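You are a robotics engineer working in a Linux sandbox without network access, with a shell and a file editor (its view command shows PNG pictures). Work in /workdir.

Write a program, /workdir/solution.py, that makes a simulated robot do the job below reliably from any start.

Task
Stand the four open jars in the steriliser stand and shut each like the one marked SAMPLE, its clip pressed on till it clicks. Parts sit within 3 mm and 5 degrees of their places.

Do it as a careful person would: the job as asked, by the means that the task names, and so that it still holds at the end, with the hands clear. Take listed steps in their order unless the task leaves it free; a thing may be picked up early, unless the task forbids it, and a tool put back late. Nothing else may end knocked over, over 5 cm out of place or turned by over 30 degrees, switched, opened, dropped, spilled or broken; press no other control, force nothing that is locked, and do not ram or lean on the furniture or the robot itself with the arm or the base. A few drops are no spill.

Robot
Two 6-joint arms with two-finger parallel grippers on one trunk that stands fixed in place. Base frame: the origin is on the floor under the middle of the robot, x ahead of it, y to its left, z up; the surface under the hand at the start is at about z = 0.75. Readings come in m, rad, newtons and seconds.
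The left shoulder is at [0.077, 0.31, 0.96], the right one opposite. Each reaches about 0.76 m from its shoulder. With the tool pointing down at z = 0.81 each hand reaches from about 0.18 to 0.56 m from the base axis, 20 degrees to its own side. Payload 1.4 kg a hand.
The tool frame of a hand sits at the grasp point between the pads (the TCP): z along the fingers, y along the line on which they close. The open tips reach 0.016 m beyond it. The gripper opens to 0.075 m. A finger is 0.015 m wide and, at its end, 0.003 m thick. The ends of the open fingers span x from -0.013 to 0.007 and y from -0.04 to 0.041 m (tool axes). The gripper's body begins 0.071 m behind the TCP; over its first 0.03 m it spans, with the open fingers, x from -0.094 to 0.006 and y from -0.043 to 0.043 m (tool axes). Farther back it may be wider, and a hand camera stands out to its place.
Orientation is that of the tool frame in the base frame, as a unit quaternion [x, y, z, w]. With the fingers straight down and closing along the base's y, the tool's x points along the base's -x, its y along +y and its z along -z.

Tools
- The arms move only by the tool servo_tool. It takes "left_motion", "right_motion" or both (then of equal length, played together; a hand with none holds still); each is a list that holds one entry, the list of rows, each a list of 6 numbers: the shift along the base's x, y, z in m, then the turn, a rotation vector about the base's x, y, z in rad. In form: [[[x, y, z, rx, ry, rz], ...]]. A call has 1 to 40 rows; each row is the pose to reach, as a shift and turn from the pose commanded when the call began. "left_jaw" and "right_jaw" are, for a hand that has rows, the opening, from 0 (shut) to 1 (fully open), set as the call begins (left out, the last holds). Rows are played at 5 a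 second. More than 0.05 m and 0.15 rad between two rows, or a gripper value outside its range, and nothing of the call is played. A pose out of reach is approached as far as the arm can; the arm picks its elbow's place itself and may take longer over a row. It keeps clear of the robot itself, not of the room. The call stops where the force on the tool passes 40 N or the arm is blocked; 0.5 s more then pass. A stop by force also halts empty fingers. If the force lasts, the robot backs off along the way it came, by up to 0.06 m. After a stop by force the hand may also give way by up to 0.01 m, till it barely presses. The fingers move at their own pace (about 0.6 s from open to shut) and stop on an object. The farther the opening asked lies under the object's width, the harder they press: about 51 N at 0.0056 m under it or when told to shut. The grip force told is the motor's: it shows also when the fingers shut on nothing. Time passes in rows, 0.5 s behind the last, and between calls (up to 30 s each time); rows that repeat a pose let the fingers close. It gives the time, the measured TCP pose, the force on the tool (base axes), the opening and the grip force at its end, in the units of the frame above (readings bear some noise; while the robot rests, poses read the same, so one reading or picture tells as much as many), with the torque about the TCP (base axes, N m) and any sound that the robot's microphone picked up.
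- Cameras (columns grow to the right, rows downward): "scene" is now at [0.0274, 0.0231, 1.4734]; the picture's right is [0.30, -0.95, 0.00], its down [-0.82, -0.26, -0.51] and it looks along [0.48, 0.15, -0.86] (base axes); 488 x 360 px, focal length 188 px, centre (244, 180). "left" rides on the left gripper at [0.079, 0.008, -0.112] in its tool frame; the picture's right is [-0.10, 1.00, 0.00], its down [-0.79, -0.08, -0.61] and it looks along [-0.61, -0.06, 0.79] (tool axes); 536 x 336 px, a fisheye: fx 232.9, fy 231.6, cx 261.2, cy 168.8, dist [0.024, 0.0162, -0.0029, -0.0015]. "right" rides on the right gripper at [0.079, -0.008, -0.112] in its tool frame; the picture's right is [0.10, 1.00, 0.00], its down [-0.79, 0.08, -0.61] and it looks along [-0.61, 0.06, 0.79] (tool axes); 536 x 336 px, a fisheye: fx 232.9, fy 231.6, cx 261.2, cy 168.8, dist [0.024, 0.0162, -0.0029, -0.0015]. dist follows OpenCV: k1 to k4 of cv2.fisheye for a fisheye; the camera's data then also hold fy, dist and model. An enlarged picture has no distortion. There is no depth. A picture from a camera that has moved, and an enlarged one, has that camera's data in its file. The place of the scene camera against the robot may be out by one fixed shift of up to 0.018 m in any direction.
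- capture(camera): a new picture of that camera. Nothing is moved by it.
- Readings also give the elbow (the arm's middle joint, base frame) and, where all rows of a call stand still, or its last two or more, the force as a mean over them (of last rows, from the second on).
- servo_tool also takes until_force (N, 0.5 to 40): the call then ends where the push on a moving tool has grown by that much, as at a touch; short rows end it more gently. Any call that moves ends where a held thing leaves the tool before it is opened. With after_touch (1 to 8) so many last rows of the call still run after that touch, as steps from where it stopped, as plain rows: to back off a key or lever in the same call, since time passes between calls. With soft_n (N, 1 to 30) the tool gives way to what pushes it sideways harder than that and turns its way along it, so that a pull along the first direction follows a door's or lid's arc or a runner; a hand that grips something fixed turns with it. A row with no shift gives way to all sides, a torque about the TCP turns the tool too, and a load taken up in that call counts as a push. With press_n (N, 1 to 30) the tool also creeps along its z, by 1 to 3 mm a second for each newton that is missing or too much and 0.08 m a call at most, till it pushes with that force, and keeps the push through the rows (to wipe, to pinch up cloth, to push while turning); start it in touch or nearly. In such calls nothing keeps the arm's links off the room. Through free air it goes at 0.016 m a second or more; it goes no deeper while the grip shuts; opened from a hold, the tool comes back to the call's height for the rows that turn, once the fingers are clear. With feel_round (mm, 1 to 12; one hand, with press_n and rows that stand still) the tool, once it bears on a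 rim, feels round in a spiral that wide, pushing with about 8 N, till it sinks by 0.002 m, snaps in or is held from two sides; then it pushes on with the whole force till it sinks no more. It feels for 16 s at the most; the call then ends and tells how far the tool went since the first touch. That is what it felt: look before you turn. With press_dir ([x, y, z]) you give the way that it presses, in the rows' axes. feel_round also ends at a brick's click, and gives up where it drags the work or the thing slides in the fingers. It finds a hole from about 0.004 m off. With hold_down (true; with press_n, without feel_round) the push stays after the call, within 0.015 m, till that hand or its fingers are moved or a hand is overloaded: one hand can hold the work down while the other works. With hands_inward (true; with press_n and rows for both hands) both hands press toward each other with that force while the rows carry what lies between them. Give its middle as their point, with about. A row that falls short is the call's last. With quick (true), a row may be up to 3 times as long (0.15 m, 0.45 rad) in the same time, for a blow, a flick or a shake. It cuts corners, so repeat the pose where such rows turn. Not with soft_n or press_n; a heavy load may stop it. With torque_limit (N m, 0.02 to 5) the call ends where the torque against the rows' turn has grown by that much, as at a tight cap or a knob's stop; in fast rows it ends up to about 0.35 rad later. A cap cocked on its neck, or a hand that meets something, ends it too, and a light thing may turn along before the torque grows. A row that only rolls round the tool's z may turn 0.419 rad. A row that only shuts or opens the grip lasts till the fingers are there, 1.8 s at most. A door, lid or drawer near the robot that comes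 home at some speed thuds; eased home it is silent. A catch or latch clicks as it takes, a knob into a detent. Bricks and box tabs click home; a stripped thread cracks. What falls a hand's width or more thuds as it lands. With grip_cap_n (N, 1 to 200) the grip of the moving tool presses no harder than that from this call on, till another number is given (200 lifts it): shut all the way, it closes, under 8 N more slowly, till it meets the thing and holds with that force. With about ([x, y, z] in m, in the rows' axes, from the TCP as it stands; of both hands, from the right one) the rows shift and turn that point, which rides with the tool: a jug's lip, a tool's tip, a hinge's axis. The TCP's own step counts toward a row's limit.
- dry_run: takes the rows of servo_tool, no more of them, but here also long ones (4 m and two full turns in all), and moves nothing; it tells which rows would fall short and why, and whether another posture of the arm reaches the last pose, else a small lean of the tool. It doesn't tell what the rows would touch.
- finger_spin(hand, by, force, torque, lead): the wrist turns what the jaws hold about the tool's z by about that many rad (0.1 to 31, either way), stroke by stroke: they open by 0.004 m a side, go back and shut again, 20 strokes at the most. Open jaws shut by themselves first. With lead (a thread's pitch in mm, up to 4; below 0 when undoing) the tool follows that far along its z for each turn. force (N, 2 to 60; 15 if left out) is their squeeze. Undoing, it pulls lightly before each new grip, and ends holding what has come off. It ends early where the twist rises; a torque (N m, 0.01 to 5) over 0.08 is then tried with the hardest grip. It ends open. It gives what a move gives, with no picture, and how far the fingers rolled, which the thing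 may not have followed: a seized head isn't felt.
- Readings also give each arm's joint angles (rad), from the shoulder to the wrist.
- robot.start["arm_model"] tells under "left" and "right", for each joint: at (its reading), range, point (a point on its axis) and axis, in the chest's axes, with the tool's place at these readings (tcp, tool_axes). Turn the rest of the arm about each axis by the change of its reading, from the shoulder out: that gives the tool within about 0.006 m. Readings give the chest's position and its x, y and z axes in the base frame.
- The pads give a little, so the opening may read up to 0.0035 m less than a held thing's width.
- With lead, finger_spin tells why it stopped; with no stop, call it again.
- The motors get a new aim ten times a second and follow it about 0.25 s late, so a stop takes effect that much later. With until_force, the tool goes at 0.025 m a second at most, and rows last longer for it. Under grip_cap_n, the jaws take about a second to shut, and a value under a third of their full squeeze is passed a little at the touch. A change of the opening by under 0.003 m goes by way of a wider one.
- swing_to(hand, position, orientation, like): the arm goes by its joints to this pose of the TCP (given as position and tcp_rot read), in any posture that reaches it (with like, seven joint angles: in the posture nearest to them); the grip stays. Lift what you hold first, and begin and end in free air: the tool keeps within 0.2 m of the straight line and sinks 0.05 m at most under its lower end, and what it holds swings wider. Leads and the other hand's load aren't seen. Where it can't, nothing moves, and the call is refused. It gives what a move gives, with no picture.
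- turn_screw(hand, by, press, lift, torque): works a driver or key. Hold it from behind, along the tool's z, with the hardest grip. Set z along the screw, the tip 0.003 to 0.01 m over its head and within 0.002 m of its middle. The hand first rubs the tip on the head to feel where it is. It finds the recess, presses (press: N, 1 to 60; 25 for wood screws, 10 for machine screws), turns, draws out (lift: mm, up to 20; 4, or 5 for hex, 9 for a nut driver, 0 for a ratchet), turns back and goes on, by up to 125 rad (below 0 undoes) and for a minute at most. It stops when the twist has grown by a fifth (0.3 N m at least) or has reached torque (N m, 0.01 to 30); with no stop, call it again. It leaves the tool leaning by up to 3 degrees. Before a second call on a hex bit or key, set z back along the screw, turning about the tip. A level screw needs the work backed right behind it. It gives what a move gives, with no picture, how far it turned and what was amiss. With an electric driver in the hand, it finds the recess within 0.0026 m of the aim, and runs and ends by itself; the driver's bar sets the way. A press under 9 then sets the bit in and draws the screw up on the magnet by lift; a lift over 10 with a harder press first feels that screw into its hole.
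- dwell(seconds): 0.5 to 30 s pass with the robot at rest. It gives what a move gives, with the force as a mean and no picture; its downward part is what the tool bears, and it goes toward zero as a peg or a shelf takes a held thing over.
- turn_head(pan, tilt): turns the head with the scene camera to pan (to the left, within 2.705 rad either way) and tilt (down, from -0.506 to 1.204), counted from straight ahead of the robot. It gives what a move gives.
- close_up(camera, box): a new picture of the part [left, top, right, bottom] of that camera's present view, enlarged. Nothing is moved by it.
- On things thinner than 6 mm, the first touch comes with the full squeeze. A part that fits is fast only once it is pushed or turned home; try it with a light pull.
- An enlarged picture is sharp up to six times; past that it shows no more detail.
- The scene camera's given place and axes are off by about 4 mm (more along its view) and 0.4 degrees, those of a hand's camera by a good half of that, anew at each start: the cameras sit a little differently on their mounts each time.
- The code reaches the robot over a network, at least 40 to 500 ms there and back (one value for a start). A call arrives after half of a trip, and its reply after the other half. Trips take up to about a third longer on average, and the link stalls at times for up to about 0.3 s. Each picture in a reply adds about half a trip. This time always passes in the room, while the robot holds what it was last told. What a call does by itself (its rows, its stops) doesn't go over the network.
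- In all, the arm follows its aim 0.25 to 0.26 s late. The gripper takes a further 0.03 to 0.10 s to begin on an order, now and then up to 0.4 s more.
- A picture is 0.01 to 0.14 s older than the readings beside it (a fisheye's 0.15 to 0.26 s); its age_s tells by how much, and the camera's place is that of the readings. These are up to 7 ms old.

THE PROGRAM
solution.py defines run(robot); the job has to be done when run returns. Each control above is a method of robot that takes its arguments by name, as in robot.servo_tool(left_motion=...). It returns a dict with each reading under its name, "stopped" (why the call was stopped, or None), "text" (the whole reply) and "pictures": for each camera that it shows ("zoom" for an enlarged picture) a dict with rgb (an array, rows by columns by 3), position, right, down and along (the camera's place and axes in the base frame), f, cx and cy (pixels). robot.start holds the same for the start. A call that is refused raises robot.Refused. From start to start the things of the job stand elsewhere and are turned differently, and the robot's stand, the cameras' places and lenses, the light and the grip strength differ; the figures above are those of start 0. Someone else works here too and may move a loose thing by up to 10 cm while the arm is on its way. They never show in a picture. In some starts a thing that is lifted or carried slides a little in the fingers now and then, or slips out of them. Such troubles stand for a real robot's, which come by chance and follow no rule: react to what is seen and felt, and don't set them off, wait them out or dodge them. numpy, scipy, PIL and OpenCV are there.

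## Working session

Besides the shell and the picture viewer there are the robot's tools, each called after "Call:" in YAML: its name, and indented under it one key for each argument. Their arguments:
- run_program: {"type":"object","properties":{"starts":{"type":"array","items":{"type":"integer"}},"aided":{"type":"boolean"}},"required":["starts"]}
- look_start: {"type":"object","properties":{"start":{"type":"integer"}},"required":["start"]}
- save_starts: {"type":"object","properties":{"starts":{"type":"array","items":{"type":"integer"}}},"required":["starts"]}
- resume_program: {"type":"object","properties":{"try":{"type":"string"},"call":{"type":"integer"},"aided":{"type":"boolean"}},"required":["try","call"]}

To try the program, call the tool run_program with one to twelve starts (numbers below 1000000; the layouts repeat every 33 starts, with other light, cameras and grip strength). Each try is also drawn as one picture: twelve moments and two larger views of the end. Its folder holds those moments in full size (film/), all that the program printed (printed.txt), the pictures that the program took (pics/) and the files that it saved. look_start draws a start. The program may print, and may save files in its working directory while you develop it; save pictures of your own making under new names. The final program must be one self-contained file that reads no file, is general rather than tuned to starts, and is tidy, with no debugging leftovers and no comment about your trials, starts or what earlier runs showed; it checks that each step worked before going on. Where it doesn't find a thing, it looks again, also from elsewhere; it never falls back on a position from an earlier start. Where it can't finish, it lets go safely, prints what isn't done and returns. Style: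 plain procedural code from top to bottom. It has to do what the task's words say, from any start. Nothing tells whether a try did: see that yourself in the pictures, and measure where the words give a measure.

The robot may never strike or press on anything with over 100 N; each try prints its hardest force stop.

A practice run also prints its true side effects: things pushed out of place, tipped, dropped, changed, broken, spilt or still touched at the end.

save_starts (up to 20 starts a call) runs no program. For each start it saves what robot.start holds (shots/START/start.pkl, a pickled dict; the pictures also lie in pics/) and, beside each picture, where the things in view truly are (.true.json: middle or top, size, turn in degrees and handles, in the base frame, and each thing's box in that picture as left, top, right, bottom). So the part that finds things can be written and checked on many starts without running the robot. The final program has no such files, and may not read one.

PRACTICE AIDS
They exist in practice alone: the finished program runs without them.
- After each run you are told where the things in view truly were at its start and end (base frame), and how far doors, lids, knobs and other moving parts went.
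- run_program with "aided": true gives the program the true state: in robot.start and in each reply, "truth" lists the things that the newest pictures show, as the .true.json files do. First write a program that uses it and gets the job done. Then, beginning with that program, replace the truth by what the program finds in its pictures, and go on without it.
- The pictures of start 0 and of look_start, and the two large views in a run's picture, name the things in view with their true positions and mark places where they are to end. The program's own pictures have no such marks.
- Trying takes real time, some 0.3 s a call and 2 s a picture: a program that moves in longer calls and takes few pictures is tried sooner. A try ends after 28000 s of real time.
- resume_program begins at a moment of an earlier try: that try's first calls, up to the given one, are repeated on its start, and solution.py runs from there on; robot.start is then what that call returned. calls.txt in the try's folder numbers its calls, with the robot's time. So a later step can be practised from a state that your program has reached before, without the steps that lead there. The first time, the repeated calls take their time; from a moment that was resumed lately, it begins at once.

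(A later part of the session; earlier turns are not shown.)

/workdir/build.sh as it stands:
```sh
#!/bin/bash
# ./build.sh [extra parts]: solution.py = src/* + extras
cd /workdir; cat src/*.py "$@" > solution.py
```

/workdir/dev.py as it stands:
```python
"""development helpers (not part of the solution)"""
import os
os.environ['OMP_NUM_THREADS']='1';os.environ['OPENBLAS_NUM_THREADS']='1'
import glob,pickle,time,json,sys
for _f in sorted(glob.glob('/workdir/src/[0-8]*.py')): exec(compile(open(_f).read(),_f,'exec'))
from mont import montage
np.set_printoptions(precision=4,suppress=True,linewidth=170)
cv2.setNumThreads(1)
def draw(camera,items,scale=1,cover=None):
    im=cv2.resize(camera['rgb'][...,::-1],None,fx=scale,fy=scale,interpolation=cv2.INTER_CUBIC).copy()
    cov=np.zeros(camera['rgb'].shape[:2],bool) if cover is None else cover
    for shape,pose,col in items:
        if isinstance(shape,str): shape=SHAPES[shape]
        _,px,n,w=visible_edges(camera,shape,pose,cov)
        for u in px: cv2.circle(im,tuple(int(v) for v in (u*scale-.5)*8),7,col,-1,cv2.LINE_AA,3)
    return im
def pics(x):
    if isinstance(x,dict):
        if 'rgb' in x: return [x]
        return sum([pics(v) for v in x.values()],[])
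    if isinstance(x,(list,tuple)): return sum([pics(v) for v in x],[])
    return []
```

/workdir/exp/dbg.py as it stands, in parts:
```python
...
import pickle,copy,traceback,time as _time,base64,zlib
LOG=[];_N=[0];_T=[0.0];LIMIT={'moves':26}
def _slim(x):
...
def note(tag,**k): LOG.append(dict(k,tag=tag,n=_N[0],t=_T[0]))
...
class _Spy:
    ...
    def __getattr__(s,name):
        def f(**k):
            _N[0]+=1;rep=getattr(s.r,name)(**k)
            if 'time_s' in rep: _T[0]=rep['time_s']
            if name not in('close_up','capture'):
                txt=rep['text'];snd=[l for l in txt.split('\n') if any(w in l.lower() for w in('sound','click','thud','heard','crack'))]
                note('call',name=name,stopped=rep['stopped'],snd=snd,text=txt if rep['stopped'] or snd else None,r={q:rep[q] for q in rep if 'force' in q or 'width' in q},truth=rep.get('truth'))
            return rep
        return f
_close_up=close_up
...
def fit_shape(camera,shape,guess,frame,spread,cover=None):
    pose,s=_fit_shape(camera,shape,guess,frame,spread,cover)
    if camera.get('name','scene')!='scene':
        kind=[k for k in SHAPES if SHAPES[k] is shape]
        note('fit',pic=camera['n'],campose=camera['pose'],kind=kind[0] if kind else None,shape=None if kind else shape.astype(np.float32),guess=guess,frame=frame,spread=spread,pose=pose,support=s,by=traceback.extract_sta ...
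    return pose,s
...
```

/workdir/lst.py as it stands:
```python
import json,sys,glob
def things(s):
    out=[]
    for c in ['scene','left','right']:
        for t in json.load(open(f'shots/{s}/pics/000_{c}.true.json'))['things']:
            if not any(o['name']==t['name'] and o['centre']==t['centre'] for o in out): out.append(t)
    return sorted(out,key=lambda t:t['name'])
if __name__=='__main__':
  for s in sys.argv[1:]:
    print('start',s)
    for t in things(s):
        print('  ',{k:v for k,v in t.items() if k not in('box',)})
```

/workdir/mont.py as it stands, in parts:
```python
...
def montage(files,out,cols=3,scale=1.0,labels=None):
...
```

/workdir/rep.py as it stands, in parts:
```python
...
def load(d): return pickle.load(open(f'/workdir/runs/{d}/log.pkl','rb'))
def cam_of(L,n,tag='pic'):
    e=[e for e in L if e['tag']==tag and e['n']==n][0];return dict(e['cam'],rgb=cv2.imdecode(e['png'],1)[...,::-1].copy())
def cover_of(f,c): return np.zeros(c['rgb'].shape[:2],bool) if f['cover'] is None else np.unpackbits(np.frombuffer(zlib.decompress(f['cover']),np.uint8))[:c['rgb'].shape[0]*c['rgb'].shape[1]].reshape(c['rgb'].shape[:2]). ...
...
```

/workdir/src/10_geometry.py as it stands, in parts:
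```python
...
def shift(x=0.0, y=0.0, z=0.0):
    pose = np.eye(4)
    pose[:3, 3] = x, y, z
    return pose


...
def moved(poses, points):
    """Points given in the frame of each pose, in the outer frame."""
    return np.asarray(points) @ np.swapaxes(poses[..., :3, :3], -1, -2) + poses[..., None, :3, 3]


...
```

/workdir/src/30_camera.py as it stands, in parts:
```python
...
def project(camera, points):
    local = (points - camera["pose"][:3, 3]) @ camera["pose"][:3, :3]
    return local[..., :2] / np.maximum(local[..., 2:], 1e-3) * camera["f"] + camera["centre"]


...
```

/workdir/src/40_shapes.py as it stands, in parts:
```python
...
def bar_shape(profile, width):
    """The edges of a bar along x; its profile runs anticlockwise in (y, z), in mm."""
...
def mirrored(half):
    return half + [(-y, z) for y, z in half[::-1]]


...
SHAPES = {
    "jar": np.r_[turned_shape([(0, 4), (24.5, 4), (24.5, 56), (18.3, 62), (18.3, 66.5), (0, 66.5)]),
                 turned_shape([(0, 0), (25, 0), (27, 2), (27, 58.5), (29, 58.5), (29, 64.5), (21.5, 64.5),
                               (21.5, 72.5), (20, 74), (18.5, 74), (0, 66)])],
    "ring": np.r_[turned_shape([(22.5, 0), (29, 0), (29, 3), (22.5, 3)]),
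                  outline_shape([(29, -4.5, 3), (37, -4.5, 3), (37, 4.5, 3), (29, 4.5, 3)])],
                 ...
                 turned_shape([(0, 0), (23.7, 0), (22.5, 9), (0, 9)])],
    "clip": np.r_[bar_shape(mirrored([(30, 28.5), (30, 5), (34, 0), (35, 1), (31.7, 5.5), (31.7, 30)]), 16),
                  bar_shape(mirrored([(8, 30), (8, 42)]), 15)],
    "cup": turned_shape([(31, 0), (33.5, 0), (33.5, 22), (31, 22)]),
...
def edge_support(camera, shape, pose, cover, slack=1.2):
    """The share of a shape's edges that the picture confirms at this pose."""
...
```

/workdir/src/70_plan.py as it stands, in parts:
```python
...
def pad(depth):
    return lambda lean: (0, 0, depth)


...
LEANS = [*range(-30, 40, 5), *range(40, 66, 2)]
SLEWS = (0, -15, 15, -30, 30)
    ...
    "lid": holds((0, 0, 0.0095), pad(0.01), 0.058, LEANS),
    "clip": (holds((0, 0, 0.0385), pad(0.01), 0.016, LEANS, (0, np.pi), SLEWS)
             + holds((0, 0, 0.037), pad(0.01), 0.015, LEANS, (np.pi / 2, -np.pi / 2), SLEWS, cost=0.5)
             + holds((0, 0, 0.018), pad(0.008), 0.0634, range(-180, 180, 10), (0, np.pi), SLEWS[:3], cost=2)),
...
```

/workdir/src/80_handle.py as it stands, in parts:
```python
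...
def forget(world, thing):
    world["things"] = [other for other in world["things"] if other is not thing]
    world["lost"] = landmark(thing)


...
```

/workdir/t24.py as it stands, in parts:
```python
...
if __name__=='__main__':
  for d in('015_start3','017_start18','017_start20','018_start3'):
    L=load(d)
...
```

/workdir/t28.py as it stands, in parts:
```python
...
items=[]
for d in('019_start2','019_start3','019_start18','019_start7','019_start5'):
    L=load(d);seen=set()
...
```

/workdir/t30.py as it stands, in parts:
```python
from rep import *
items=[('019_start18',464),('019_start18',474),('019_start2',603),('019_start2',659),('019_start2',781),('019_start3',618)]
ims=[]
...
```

View /workdir/pics/m.png

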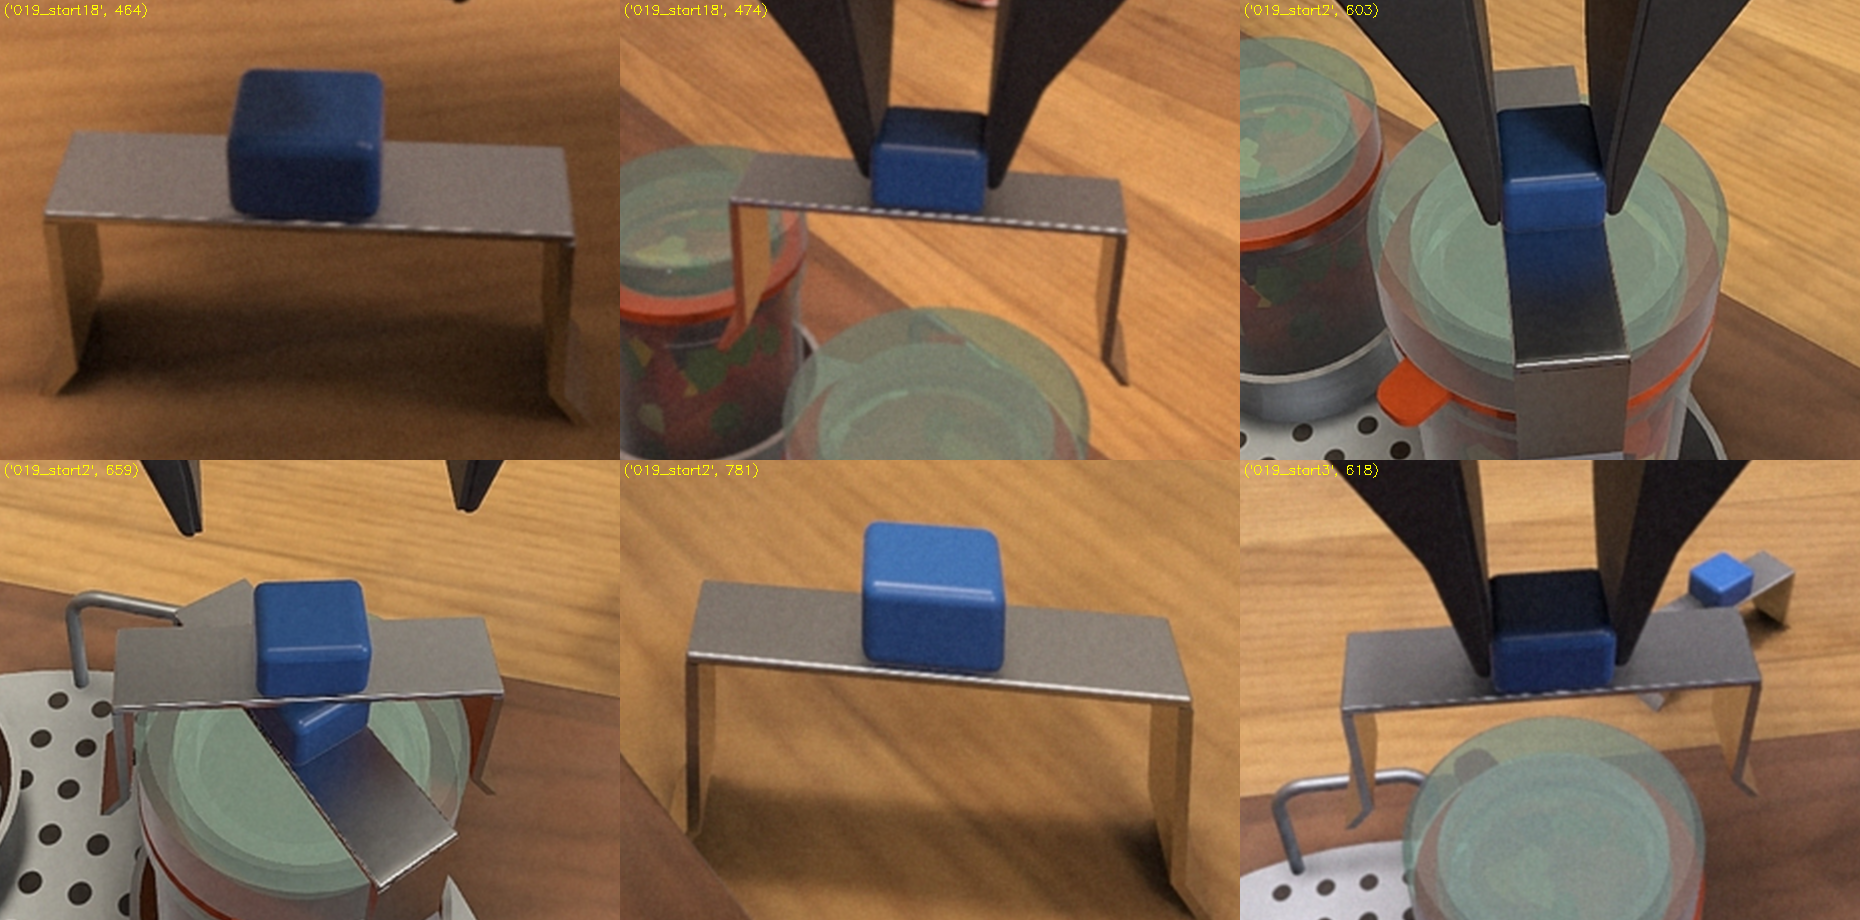

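```bash
cd /workdir && python3 - <<'EOF'
from lst import things
for s in (1,3):
    for t in things(s):
        if 'clip' in t['name']: print(t);break
EOF
cat > t31.py <<'EOF'
from rep import *
from scipy.optimize import minimize
D=[]
for d in ('018_start3','019_start18','019_start2','019_start3','019_start5','019_start7'):
    L=load(d);best={}
    for e in L:
        if e['tag']=='fit' and e['kind']=='clip' and e['support']>.55 and e['support']>best.get(e['pic'],{'support':0})['support']: best[e['pic']]=e
    for n,f in best.items():
        c=cam_of(L,n);c['pose']=f.get('campose',c['pose']);D.append([c,f['pose'],cover_of(f,c),d,n,f['pose']])
print(len(D))
names='inner under knee_y knee_z foot_y foot_z thick width knob_y knob_top knob_x knob_low'.split()
p=np.array([30.2,28.6,29.6,5,34,0,1.5,16,8.7,41.5,15.3,30.3])
def model(p):
    inner,under,ky,kz,fy,fz,t,w,hy,top,kx,low=p
    return np.r_[bar_shape(mirrored([(inner,under),(ky,kz),(fy,fz),(fy+t*.7,fz+t*.7),(ky+t,kz+t*.4),(31.7,30)]),w),bar_shape(mirrored([(hy,low),(hy,top)]),kx)]
def sc(p,sl=1.2):
    m=model(p);return np.mean([edge_support(c,m,P,cv,sl) for c,P,cv,*_ in D])
print('old',np.mean([edge_support(c,SHAPES['clip'],P,cv) for c,P,cv,*_ in D]))
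for it in range(7):
    m=model(p)
    for x in D:
        x[1],s=fit_shape(x[0],m,x[1],x[1]@shift(z=.03),[.002,.002,.002,.03,.03,.03],x[2])
    for i in range(len(p)):
        c=[p+np.eye(len(p))[i]*dd for dd in np.array([-1,-.6,-.3,-.1,0,.1,.3,.6,1])]
        p=max(c,key=sc)
    print(it,'%.3f'%sc(p),dict(zip(names,p.round(2).tolist())),flush=True)
print(np.array([(np.linalg.inv(x[0]['pose'])@x[1]@[0,0,.03,1]-np.linalg.inv(x[0]['pose'])@x[5]@[0,0,.03,1])[2]*1e3 for x in D]).round(1))
ims=[];m=model(p)
for x in D[3::5][:6]:
    c=x[0];im=draw(c,[(m,x[1],(0,255,0))],scale=2);u=(project(c,moved(x[1],[[0,0,.022]])[0])*2).astype(int)
    ims.append(np.ascontiguousarray(cv2.getRectSubPix(im,(620,460),(float(u[0]),float(u[1])))[::-1,::-1]))
montage(ims,'pics/m.png',3,1,[str(x[3:5]) for x in D[3::5][:6]])
EOF
timeout 570 python3 t31.py
```

```text
{'name': 'steel spring clip', 'centre': [0.7, -0.223, 0.771], 'size': [0.07, 0.016, 0.042], 'yaw': 143.0, 'tilt': 0, 'foot_top_z': [0.75, 0.792], 'box': [295, 130, 304, 143]}
{'name': 'steel spring clip', 'centre': [0.497, -0.071, 0.783], 'size': [0.07, 0.016, 0.042], 'yaw': 119.0, 'tilt': 0, 'foot_top_z': [0.762, 0.804], 'box': [284, 158, 303, 168]}
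35
old 0.6225302442655974
0 0.655 {'inner': 30.1, 'under': 28.6, 'knee_y': 29.9, 'knee_z': 5.0, 'foot_y': 34.0, 'foot_z': -0.1, 'thick': 1.5, 'width': 16.0, 'knob_y': 8.7, 'knob_top': 41.2, 'knob_x': 15.0, 'knob_low': 30.2}
1 0.677 {'inner': 30.0, 'under': 28.6, 'knee_y': 29.9, 'knee_z': 4.9, 'foot_y': 34.0, 'foot_z': -0.2, 'thick': 1.6, 'width': 16.0, 'knob_y': 8.7, 'knob_top': 41.2, 'knob_x': 15.0, 'knob_low': 30.2}
2 0.681 {'inner': 30.0, 'under': 28.6, 'knee_y': 29.9, 'knee_z': 4.8, 'foot_y': 34.0, 'foot_z': -0.3, 'thick': 1.7, 'width': 16.0, 'knob_y': 8.7, 'knob_top': 41.2, 'knob_x': 15.0, 'knob_low': 30.2}
3 0.682 {'inner': 30.0, 'under': 28.6, 'knee_y': 29.9, 'knee_z': 4.7, 'foot_y': 34.0, 'foot_z': -0.6, 'thick': 1.7, 'width': 16.0, 'knob_y': 8.7, 'knob_top': 41.2, 'knob_x': 15.0, 'knob_low': 30.2}
4 0.686 {'inner': 30.0, 'under': 28.6, 'knee_y': 29.9, 'knee_z': 4.6, 'foot_y': 34.0, 'foot_z': -0.6, 'thick': 1.7, 'width': 16.0, 'knob_y': 8.7, 'knob_top': 41.2, 'knob_x': 15.0, 'knob_low': 30.2}
5 0.686 {'inner': 30.0, 'under': 28.6, 'knee_y': 29.9, 'knee_z': 4.6, 'foot_y': 34.0, 'foot_z': -0.6, 'thick': 1.7, 'width': 16.0, 'knob_y': 8.7, 'knob_top': 41.2, 'knob_x': 15.0, 'knob_low': 30.2}
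6 0.686 {'inner': 30.0, 'under': 28.6, 'knee_y': 29.9, 'knee_z': 4.6, 'foot_y': 34.0, 'foot_z': -0.6, 'thick': 1.7, 'width': 16.0, 'knob_y': 8.7, 'knob_top': 41.2, 'knob_x': 15.0, 'knob_low': 30.2}
[-0.7 -0.2  0.1  0.  -0.6 -0.6  4.2 -1.6 -0.3 -0.1 -4.3 -0.2 -0.9  0.  -0.1  0.2  0.2  0.  -0.2 -5.6 -0.2 -0.2 -0.6 -4.3  0.  -0.7 -0.3 -0.3 -0.2  0.1 -0.2 -0.5 -0.2
  0.   0.3]
```

View /workdir/pics/m.png

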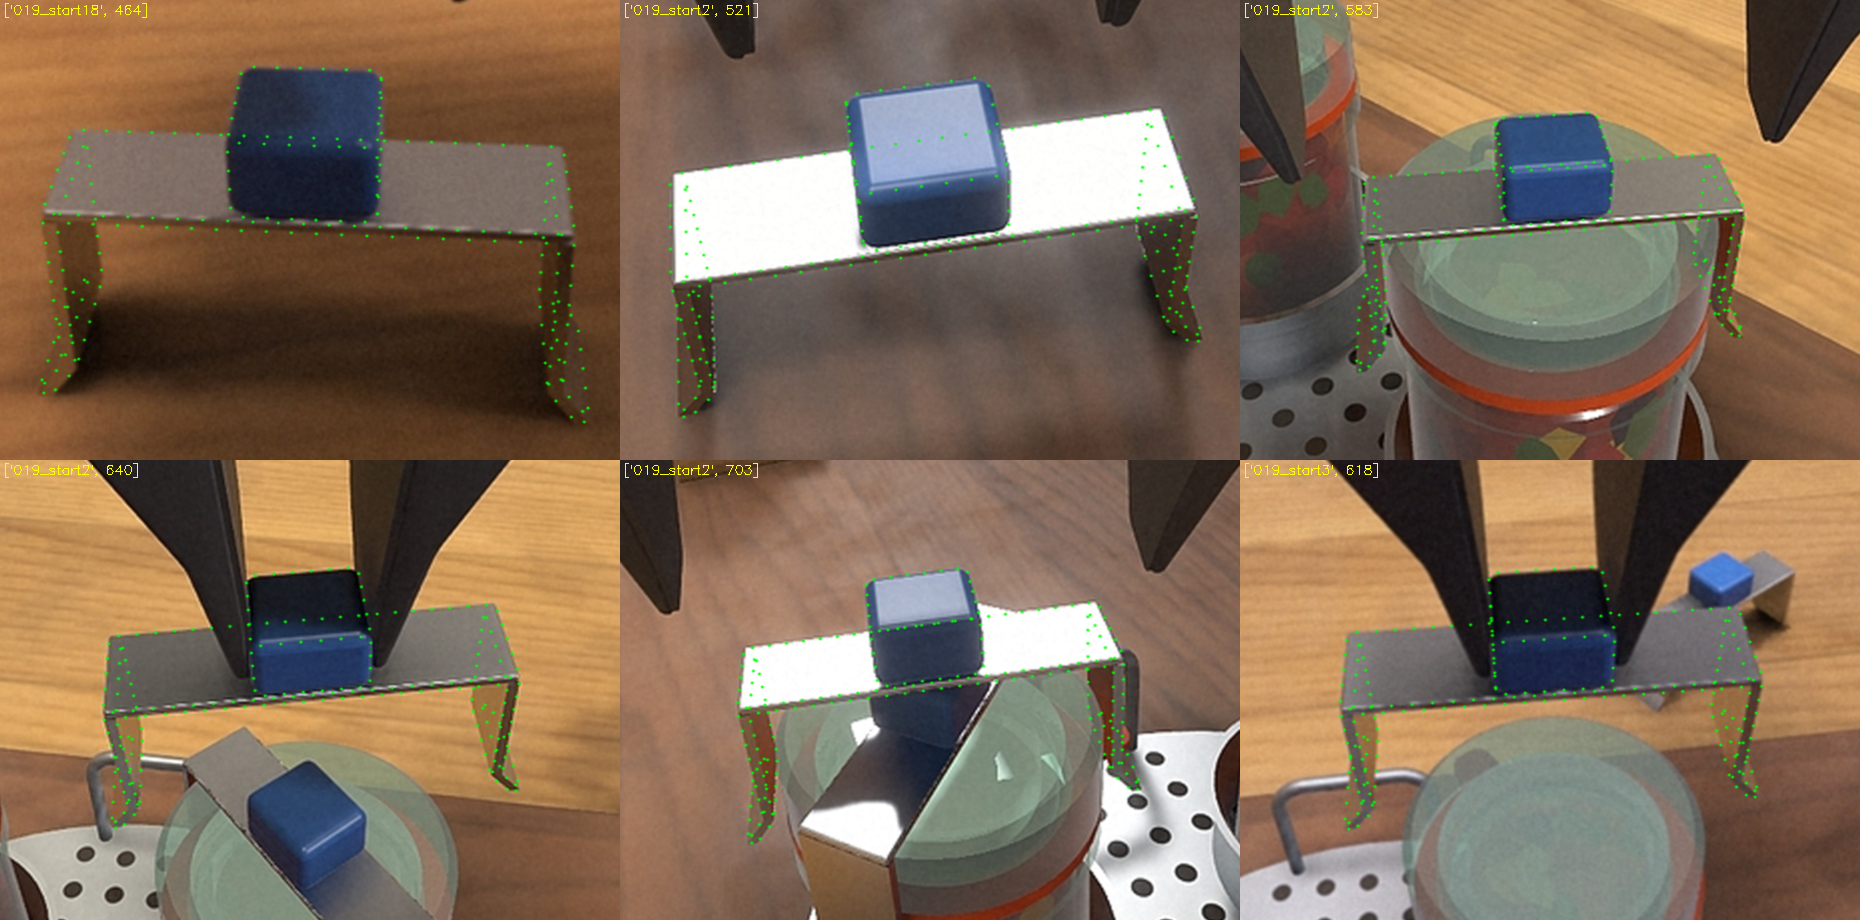

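```bash
cd /workdir && cat pics/t21.txt | cut -c1-260
```

```text
0 c63/7:L-70>38/-5  J:L10(0) L5(0) L0(0) L30(2)  R:L10(0) L5(0) L0(0) L20(1)  L:L15(1) L35(3) R35(5) L40(3)  C:L15(1) L48(7) R60(6)  20s
1 j69/5:L52>35/-8  J:L30(2) L20(1) L15(0) L10(0)  R:L30(2) L20(1) L10(0) L5(0)  L:L30(2) L25(1) R20(1) FAIL(l69/-2) C:R35(3) R48(7) R20(2)  9s
2  J:L10(0) L5(0) L30(2) L130>R46(6)  R:L10(0) L5(0) L0(0) L20(1)  L:L15(0) L10(0) L20(1) L35(3)  C:L15(1) L42(4) R44(4)  19s
3  J:L5(0) L0(0) L-5(0) L20(1)  R:L5(0) L0(0) L0(0) L0(0)  L:L10(0) L25(1) R15(1) R25(1)  C:R25(1) R40(3) R10(0)  6s
4  J:L20(1) L10(0) L5(0) L35(3)  R:L20(1) L10(0) L5(0) L0(0)  L:R25(1) R40(3) R10(0) L-5(4)  C:R25(2) R40(4) R-130>R58(6)  14s
5  J:L30(2) L20(1) L15(0) L42(4)  R:L30(2) L20(1) L10(0) L5(0)  L:L30(2) L25(1) R20(1) R30(4)  C:R42(4) R46(5) R20(2)  5s
6  J:L20(1) L5(0) L30(2) L110>L54(5)  R:L20(1) L10(0) L5(0) L0(0)  L:R10(0) L10(0) R0(1) L-10(3)  C:R20(1) R25(2) R5(1)  21s
7  J:L20(1) L15(0) L42(4) L44(4)  R:L20(1) L15(0) L5(0) L30(2)  L:L25(1) L15(1) L5(0) L30(2)  C:L25(3) L42(6) R46(6)  5s
8 c64/3:L42>36/1  J:L10(0) L5(0) L0(0) L25(2)  R:L10(0) L5(0) L0(0) L20(1)  L:L15(0) L10(0) L15(1) R46(4)  C:L15(1) L10(1) R25(2)  8s
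```

```bash
cd /workdir && python3 - <<'EOF'
def sub(path,a,b,n=1):
    s=open(path).read();assert a in s,(path,a);open(path,'w').write(s.replace(a,b,n))
sub('src/40_shapes.py','''mirrored([(30, 28.5), (30, 5), (34, 0), (35, 1), (31.7, 5.5), (31.7, 30)]), 16),
                  bar_shape(mirrored([(8, 30), (8, 42)]), 15)],''','''mirrored([(30, 28.7), (29.9, 4.7), (33.7, 0), (34.8, 1), (31.5, 5.3), (31.7, 30)]), 16),
                  bar_shape(mirrored([(8.7, 30.2), (8.7, 41.3)]), 15.2)],''')
sub('src/70_plan.py','pad(0.01), 0.016, LEANS, (0, np.pi), SLEWS)','pad(0.01), 0.018, LEANS, (0, np.pi), SLEWS)')
sub('src/70_plan.py','pad(0.01), 0.015, LEANS, (np.pi / 2','pad(0.01), 0.016, LEANS, (np.pi / 2')
sub('exp/dbg.py',"            if name not in('close_up','capture'):","            if name=='close_up' and rep.get('truth'): note('truth',truth=rep['truth'])\n            if name not in('close_up','capture'):")
sub('exp/dbg.py',",truth=rep.get('truth'))\n            return rep",")\n            return rep")
EOF
cat exp/one.py; cat > exp/smoke.py <<'EOF'
OFF_CENTRE=0.0009
_survey=survey
def survey(robot,world):
    _survey(robot,world)
    if not world['disproved'] and not any(world['stacks']):
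        for k in ('lid','clip'):
            t=[t for t in world['things'] if t['kind']==k][0];world['disproved'].append(t);forget(world,t);note('hid',thing=t)
_cio=cups_in_order
def cups_in_order(arms,world): return _cio(arms,world)[1:2]
LIMIT['moves']=5
EOF
./build.sh exp/dbg.py exp/smoke.py && python3 -c "import solution"
```

```text
# one jar from bottom to top
def _next_move(arms,world):
    cup=cups_in_order(arms,world)[-1];st=world['stacks'][cup]
    if len(st)==4: return None
    m=plan_seating(arms,world,cup,list(SEATS)[len(st)])
    return m and dict(m,stack=st if m['final'] else None)
LIMIT['moves']=5
```

Call:
run_program:
  starts: [3,9]
  aided: true

```text
start 3: the program ran to its end; ended at 499 s after 253 calls; force stops 0; side effects: none; picture: runs/020_start3/film.png
truly, at the start (base frame, m): steriliser stand middle [0.406, 0.11, 0.783], turned -90.0 degrees; ratatouille jar middle [0.337, 0.285, 0.799], turned -94.0 degrees; orange rubber ring middle [0.274, 0.474, 0.777], turned 90.0 degrees; glass jar lid middle [0.342, -0.177, 0.769], turned -173.0 degrees; ratatouille jar middle [0.241, 0.288, 0.799], turned -6.0 degrees; orange rubber ring middle [0.348, 0.475, 0.777], turned 105.0 degrees; glass jar lid middle [0.249, -0.093, 0.769], turned 110.0 degrees; ratatouille jar middle [0.578, 0.218, 0.787], turned -115.0 degrees; orange rubber ring middle [0.422, 0.475, 0.777], turned 120.0 degrees; glass jar lid middle [0.581, -0.105, 0.757], turned 142.0 degrees; ratatouille jar middle [0.222, 0.121, 0.799], turned 28.0 degrees; orange rubber ring middle [0.496, 0.475, 0.777], turned 135.0 degrees; glass jar lid middle [0.578, -0.206, 0.757], turned 180.0 degrees; steel spring clip middle [0.497, -0.071, 0.783], turned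 119.0 degrees; steel spring clip middle [0.423, -0.138, 0.783], turned 82.0 degrees; steel spring clip middle [0.591, -0.013, 0.771], turned 121.0 degrees
truly, at the end (base frame, m): steriliser stand middle [0.406, 0.11, 0.783], turned -90.0 degrees; ratatouille jar middle [0.454, 0.157, 0.803], turned -94.0 degrees; orange rubber ring middle [0.274, 0.475, 0.777], turned 90.0 degrees; glass jar lid middle [0.342, -0.177, 0.769], turned -173.0 degrees; ratatouille jar middle [0.241, 0.288, 0.799], turned -6.0 degrees; orange rubber ring middle [0.348, 0.475, 0.777], turned 105.0 degrees; glass jar lid middle [0.453, 0.158, 0.84], turned 110.0 degrees; ratatouille jar middle [0.578, 0.218, 0.787], turned -115.0 degrees; orange rubber ring middle [0.422, 0.475, 0.777], turned 120.0 degrees; glass jar lid middle [0.581, -0.105, 0.757], turned 142.0 degrees; ratatouille jar middle [0.222, 0.121, 0.799], turned 28.0 degrees; orange rubber ring middle [0.453, 0.158, 0.831], turned 87.0 degrees; glass jar lid middle [0.578, -0.206, 0.757], turned 180.0 degrees; steel spring clip middle [0.497, -0.071, 0.783], turned 119.0 degrees; steel spring clip middle [0.423, -0.138, 0.783], turned 82.0 degrees; steel spring clip middle [0.591, -0.013, 0.771], turned 121.0 degrees

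start 9: the program ran to its end; ended at 676 s after 303 calls; force stops 0; side effects: none; picture: runs/020_start9/film.png
truly, at the start (base frame, m): steriliser stand middle [0.51, 0.11, 0.783], turned -90.0 degrees; ratatouille jar middle [0.381, 0.276, 0.799], turned 46.0 degrees; orange rubber ring middle [0.379, 0.475, 0.777], turned 90.0 degrees; glass jar lid middle [0.325, 0.128, 0.769], turned 148.0 degrees; ratatouille jar middle [0.42, 0.38, 0.799], turned -25.0 degrees; orange rubber ring middle [0.453, 0.475, 0.777], turned 105.0 degrees; glass jar lid middle [0.332, -0.145, 0.769], turned -117.0 degrees; ratatouille jar middle [0.598, 0.303, 0.799], turned 113.0 degrees; orange rubber ring middle [0.527, 0.475, 0.777], turned 120.0 degrees; glass jar lid middle [0.605, -0.109, 0.769], turned -20.0 degrees; ratatouille jar middle [0.7, 0.237, 0.787], turned -168.0 degrees; orange rubber ring middle [0.601, 0.475, 0.777], turned 135.0 degrees; glass jar lid middle [0.478, -0.175, 0.769], turned -128.0 degrees; steel spring clip middle [0.66, 0.01, 0.771], turned 81.0 degrees; steel spring clip middle [0.459, -0.081, 0.783], turned -158.0 degrees; steel spring clip middle [0.67, 0.148, 0.777], turned -3.0 degrees
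truly, at the end (base frame, m): steriliser stand middle [0.51, 0.11, 0.783], turned -90.0 degrees; ratatouille jar middle [0.381, 0.276, 0.799], turned 46.0 degrees; orange rubber ring middle [0.379, 0.475, 0.777], turned 90.0 degrees; glass jar lid middle [0.56, 0.159, 0.84], turned 149.0 degrees; ratatouille jar middle [0.42, 0.38, 0.799], turned -25.0 degrees; orange rubber ring middle [0.453, 0.475, 0.777], turned 105.0 degrees; glass jar lid middle [0.332, -0.145, 0.769], turned -117.0 degrees; ratatouille jar middle [0.56, 0.159, 0.803], turned 113.0 degrees; orange rubber ring middle [0.56, 0.159, 0.831], turned 89.0 degrees; glass jar lid middle [0.605, -0.109, 0.769], turned -20.0 degrees; ratatouille jar middle [0.7, 0.237, 0.787], turned -168.0 degrees; orange rubber ring middle [0.601, 0.474, 0.777], turned 135.0 degrees; glass jar lid middle [0.478, -0.175, 0.769], turned -128.0 degrees; steel spring clip middle [0.66, 0.01, 0.771], turned 81.0 degrees; steel spring clip middle [0.459, -0.081, 0.783], turned -158.0 degrees; steel spring clip middle [0.56, 0.159, 0.84], turned -16.0 degrees
```

```bash
cd /workdir && cat runs/020_start*/printed.txt; python3 rep.py b 020; python3 rep.py 020_start3 | cut -c1-200; cat pics/t21.txt | tail -24 | grep FAIL | cut -c1-260
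```

```text
020_start3 t497 [4, 0, 0, 0] loose ['clip', 'clip', 'clip', 'ring', 'ring', 'ring', 'lid', 'lid', 'jar', 'jar', 'jar', 'lid'] | 0:n80 Jl0 SQ 0.8 | 1:n127 Rl5 SQ 0.7 | 2:n169 Ll5 SQ 0.3 | 3:n214 Cl10 1.2
020_start9 t673 [4, 0, 0, 0] loose ['clip', 'clip', 'ring', 'ring', 'ring', 'lid', 'lid', 'jar', 'jar', 'jar', 'clip', 'lid'] | 0:n83 Cl46~ SEARCH | 1:n132 Jl25 re 0.6 | 2:n176 Rl20 1.3 | 3:n216 Ll20 SQ 0.3 | 4:n261 Cl20 1.4
  fit17 mount_by_fingertips None 0.92 (-0.7 0.0 -2.7|0.0 0.0 0.0)
   calibrate True
  fit44 mount_by_fingertips None 0.94 (-1.9 1.2 0.5|0.0 0.0 0.0)
   calibrate True
  fit78 refit clip 0.71 (0.5 0.0 -0.5|-0.3 0.1 5.9)
  fit78 refit clip 0.69 (-0.1 -0.0 -0.6|-0.5 0.9 -8.4)
  fit78 refit clip 0.24 (0.2 -0.6 -0.4|2.4 0.3 -0.6)
  fit78 refit clip 0.29 (-3.0 -3.6 2.9|4.9 3.4 5.5)
  fit78 refit clip 0.55 (4.2 -1.8 0.4|-0.0 4.5 -8.8)
  fit78 refit clip 0.55 (4.2 -1.7 0.3|0.5 4.3 5.9)
  fit78 refit lid 0.67 (-1.6 -0.9 -1.8|-0.9 0.4 0.4)
   search None

#0 n80 t176 jar left 0° [344. 295. 761.]->[461. 168. 765.] SEAT cost 0.0 cpu 3
  fit84 refit jar 0.54 (-1.7 1.0 0.3|0.6 0.2 0.2)
  fit84 refit jar 0.54 (-1.4 0.9 0.2|0.5 0.0 -0.2)
  creep (-0.7 0.5 -38.6) (0.0 0.2 -9.3) (-0.6 0.5 0.1) rot [ 0.1  0.1 -0.3]
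  took True 56.9
  holes 93 (-1.2 0.7 0.5|0.1 0.0 -0.1)
  fit93 held_part jar 0.57 (0.1 -0.1 0.2|0.0 -0.4 0.0)
  fit93 held_part jar 0.57 (0.1 -0.1 0.2|-0.0 -0.4 -0.0)
  creep (-3.3 0.8 -17.9) (-0.0 1.5 0.0) (-1.0 -0.7 -0.4) (-1.0 0.6 -0.4) rot [ 0.7  1.4 -0.3]
  creep (-1.0 0.6 -21.9) (-0.7 0.7 -8.5) (-1.4 1.0 -3.7) (0.5 -0.0 2.1) rot [ 0.2 -0.2 -0.3]
  creep (0.5 -0.0 -1.9) (-1.4 0.5 -1.8) (-0.9 0.4 -1.3) rot [ 0.2  0.  -0.3]
   lower True
  holes 105 (-1.6 -0.1 0.9|0.3 0.2 -0.3)
  fit105 stack_foot None 0.57 (1.4 -0.4 0.2|0.0 0.0 0.0)
  fit105 refit jar 0.59 (-0.3 0.3 -0.1|0.3 0.3 -0.8)
  fit105 refit jar 0.59 (-0.2 0.2 -0.2|0.3 0.3 -0.1)
  holes 110 (1.2 -0.6 -1.2|-0.2 0.1 -0.1)
  creep (1.2 -0.2 -44.7) (0.4 1.0 -10.2) (0.1 -0.1 1.0) rot [-0.1  0.  -0.2]
   square_up None
  holes 118 (-1.3 -0.5 1.4|-0.0 0.0 -0.6)
  fit118 stack_foot None 0.60 (-0.4 0.6 0.4|0.0 0.0 0.0)
  fit118 refit jar 0.61 (-0.1 0.1 0.3|-0.0 0.1 0.2)
  fit118 refit jar 0.61 (-0.1 -0.0 0.2|-0.1 0.1 0.1)
  put True (461.8 168.4 765.7) (0.6 0.6 0.7)

#1 n127 t267 ring left 5° [503. 486. 776.]->[462. 168. 830.] SEAT cost 0.1 cpu 0
  fit131 refit ring 0.86 (-2.8 2.3 -0.2|0.7 -0.3 -0.6)
  fit131 refit ring 0.87 (-2.8 2.3 -0.2|0.7 -0.3 -0.5)
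  creep (-2.0 2.5 -36.2) (-2.8 -1.1 -11.5) (0.4 0.5 -1.1) rot [ 0.6 -0.9 -0.2]
  took True 5.5
  holes 140 (-0.8 0.7 -0.5|0.1 -0.1 -0.1)
  fit140 held_part ring 0.90 (1.2 -0.1 -0.1|-0.5 -0.4 1.4)
  fit140 held_part ring 0.90 (1.3 -0.1 -0.2|-0.6 -0.4 1.3)
  fit140 stack_foot None 0.56 (-0.4 -0.0 0.1|0.0 0.0 0.0)
  creep (-2.5 0.7 -21.9) (-0.3 1.2 -9.2) (1.3 -0.7 0.6) (0.1 -0.8 0.3) rot [ 0.5  1.1 -0.7]
   lower True
  holes 147 (-0.1 0.2 1.1|0.2 -0.3 -0.3)
  fit147 stack_foot None 0.47 (-0.0 0.1 0.2|0.0 0.0 0.0)
  fit147 refit ring 0.81 (0.6 0.5 3.5|-9.8 -0.1 0.4)
  fit147 refit ring 0.83 (0.3 0.8 4.1|-9.8 0.4 0.3)
  holes 151 (-0.4 0.4 -1.2|0.1 0.1 -0.1)
  creep (-0.1 1.5 -45.6) (-1.4 0.1 -8.3) (-0.1 0.2 -3.1) (1.2 -0.6 1.8) (0.3 -0.2 1.4) rot [ 0.1 -0.5 -0.3]
   square_up None
  holes 160 (-0.7 0.6 1.5|0.1 0.0 -0.2)
  fit160 stack_foot None 0.52 (-1.4 -0.7 0.5|0.0 0.0 0.0)
  fit160 refit ring 0.84 (-0.0 0.0 -0.6|0.3 -0.0 -2.3)
  fit160 refit ring 0.84 (0.0 0.0 -0.7|0.2 -0.1 -2.3)
  put True (460.7 168.3 829.4) (-0.6 0.5 -0.1)

#2 n169 t341 lid left 5° [256. -84. 761.]->[461. 168. 832.] SEAT cost 0.1 cpu 0
  fit173 refit lid 0.77 (-0.9 -1.1 3.6|-0.9 -0.2 0.2)
  fit173 refit lid 0.77 (-0.9 -1.1 3.7|-1.0 -0.2 1.1)
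  creep (-0.9 -1.5 -31.8) (2.4 -1.7 -6.1) (-0.8 -1.4 -0.4) (-1.1 2.3 -0.4) rot [ 0.1 -0.4 -0.4]
  took True 56.9
  holes 183 (-0.8 -0.0 0.1|-0.1 -0.1 -0.1)
  fit183 held_part lid 0.71 (0.1 -0.4 0.6|0.0 -0.3 0.1)
  fit183 held_part lid 0.71 (0.1 -0.3 0.6|0.1 -0.3 0.1)
  fit183 stack_foot None 0.57 (0.3 0.1 0.3|0.0 0.0 0.0)
  creep (1.3 1.8 -24.2) (-0.5 0.6 -10.3) (-0.6 0.1 -0.1) rot [0.3 0.8 0.1]
  creep (-0.6 0.1 -6.1) (-0.4 -0.4 -1.0) rot [ 0.1  0.4 -0. ]
  creep (-0.4 -0.4 -5.0) (-0.5 0.3 -1.1) rot [0.1 0.2 0.1]
   lower True
  holes 191 (-0.2 -1.0 0.9|0.1 -0.3 -0.5)
  fit191 stack_foot None 0.38 (0.6 0.4 0.4|0.0 0.0 0.0)
  fit191 refit lid 0.71 (0.1 0.0 0.1|-0.0 -0.5 0.1)
  fit191 refit lid 0.71 (0.0 0.2 0.3|0.1 -0.4 0.1)
  holes 196 (-0.5 2.1 -1.2|0.1 0.1 -0.1)
  creep (0.8 0.7 -45.1) (-0.0 -1.3 -6.5) (-1.8 0.2 -5.4) (-0.2 0.5 1.0) rot [ 0.6 -0.2 -0.4]
   square_up None
  holes 205 (-1.3 0.1 1.3|0.2 0.0 -0.3)
  fit205 stack_foot None 0.39 (-0.9 -1.2 0.7|0.0 0.0 0.0)
  fit205 refit lid 0.72 (0.3 -0.0 -0.2|0.1 0.1 0.2)
  fit205 refit lid 0.72 (0.3 -0.1 -0.3|0.1 0.0 0.4)
  put True (461.1 167.7 832.9) (-0.2 -0.2 0.4)

#3 n214 t426 clip left 10° [341. -93. 762.]->[461. 168. 819.] SEAT cost 0.6 cpu 0
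  fit218 refit clip 0.64 (1.2 5.4 2.2|0.4 0.8 -0.2)
  fit218 refit clip 0.64 (1.2 5.4 2.2|0.4 0.8 -0.3)
  fit223 refit clip 0.66 (0.3 -0.2 0.1|-0.2 -0.0 -0.0)
  fit223 refit clip 0.66 (0.3 -0.2 0.1|-0.1 -0.0 0.0)
  creep (-0.5 -0.5 -35.2) (-1.0 0.8 -12.1) (1.9 -0.5 1.0) (-1.1 0.7 0.2) rot [ 0.1 -0.3 -0.5]
  took True 17.0
  holes 233 (0.0 0.0 0.1|-0.1 -0.2 -0.1)
  fit233 held_part clip 0.68 (0.1 -0.1 1.1|0.0 -0.4 -0.2)
  fit233 held_part clip 0.68 (0.1 -0.1 1.1|-0.0 -0.5 -0.2)
  fit233 stack_foot None 0.43 (0.3 0.3 0.2|0.0 0.0 0.0)
  creep (1.0 0.2 -17.6) (0.2 -0.3 -0.5) rot [1.1 2.9 0.3]
  creep (0.2 -0.3 -29.0) (-0.7 0.3 -10.0) (-0.7 0.5 -1.1) rot [ 0.4  1.  -0. ]
  creep (-0.7 0.5 -5.1) (-1.4 0.5 -4.0) (-0.6 0.4 -1.1) rot [ 0.3  0.6 -0.3]
  !! 239 None ['heard: snap']
  play 239 press_home 4 (460.6 167.9 817.9) [  7.  50.  33. -25. -21.   8.] w17.0 -4
  play 240 press_home 4 (460.2 166.9 819.3) [ 3. -4. -7. -5. -5. -2.] w17.0 0.0
   lower True
  holes 244 (-0.6 -0.9 0.7|0.1 -0.3 -0.3)
  fit244 stack_foot None 0.39 (-0.6 0.8 0.5|0.0 0.0 0.0)
  put True (460.5 168.8 819.2) (-0.7 1.0 0.5)
11  J:L20(1) L15(0) L40(3) FAIL(j68/14) R:L20(1) L15(0) L5(0)  L:L20(1) L15(0) L10(0)  C:L25(2) L30(3) R35(3)  10s
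12 c71/14:L62>40/-1  J:L30(2) L25(1) L10(0) L52(6)  R:L30(2) L25(1) L10(0) L40(3)  L:L35(3) L30(2) L20(1) FAIL(l73/-15) C:L35(3) L30(2) FAIL(c74/4) 11s
14  J:L20(1) L15(0) L30(2) L40(3)  R:L20(1) L15(0) L5(0) L25(2)  L:L20(1) L15(0) L25(1) FAIL(l69/2) C:L25(2) L30(3) R56(11)  8s
23  J:L15(0) L5(0) L-5(1) L120>L46(5)  R:L15(0) L5(0) L0(0) L0(0)  L:L15(0) L20(1) R5(0) R15(1)  C:R15(1) R30(2) FAIL(c54/-25)FAIL(c54/-25) 20s
26  J:L25(1) L20(1) L5(0) L40(3)  R:L25(1) L20(1) L5(0) L30(2)  L:L25(1) L20(1) L30(2) L40(3)  C:L48(5) R5>L20(1) FAIL(c70/5)FAIL(c70/5) 15s
32 l25/16:L-10>25/7  J:L5(0) L0(1) L20(1) L25(1)  R:L5(0) L0(0) L0(0) L5(0)  L:L5(0) L0(0) R20(1) FAIL(l21/-15) C:L25(2) L30(3) R35(3)  9s
```

```bash
cd /workdir && sed -i "s/LIMIT={'moves':26}/LIMIT={'moves':30}/" exp/dbg.py && ./build.sh exp/dbg.py && python3 -c "import solution"
```

```text
(no output)
```

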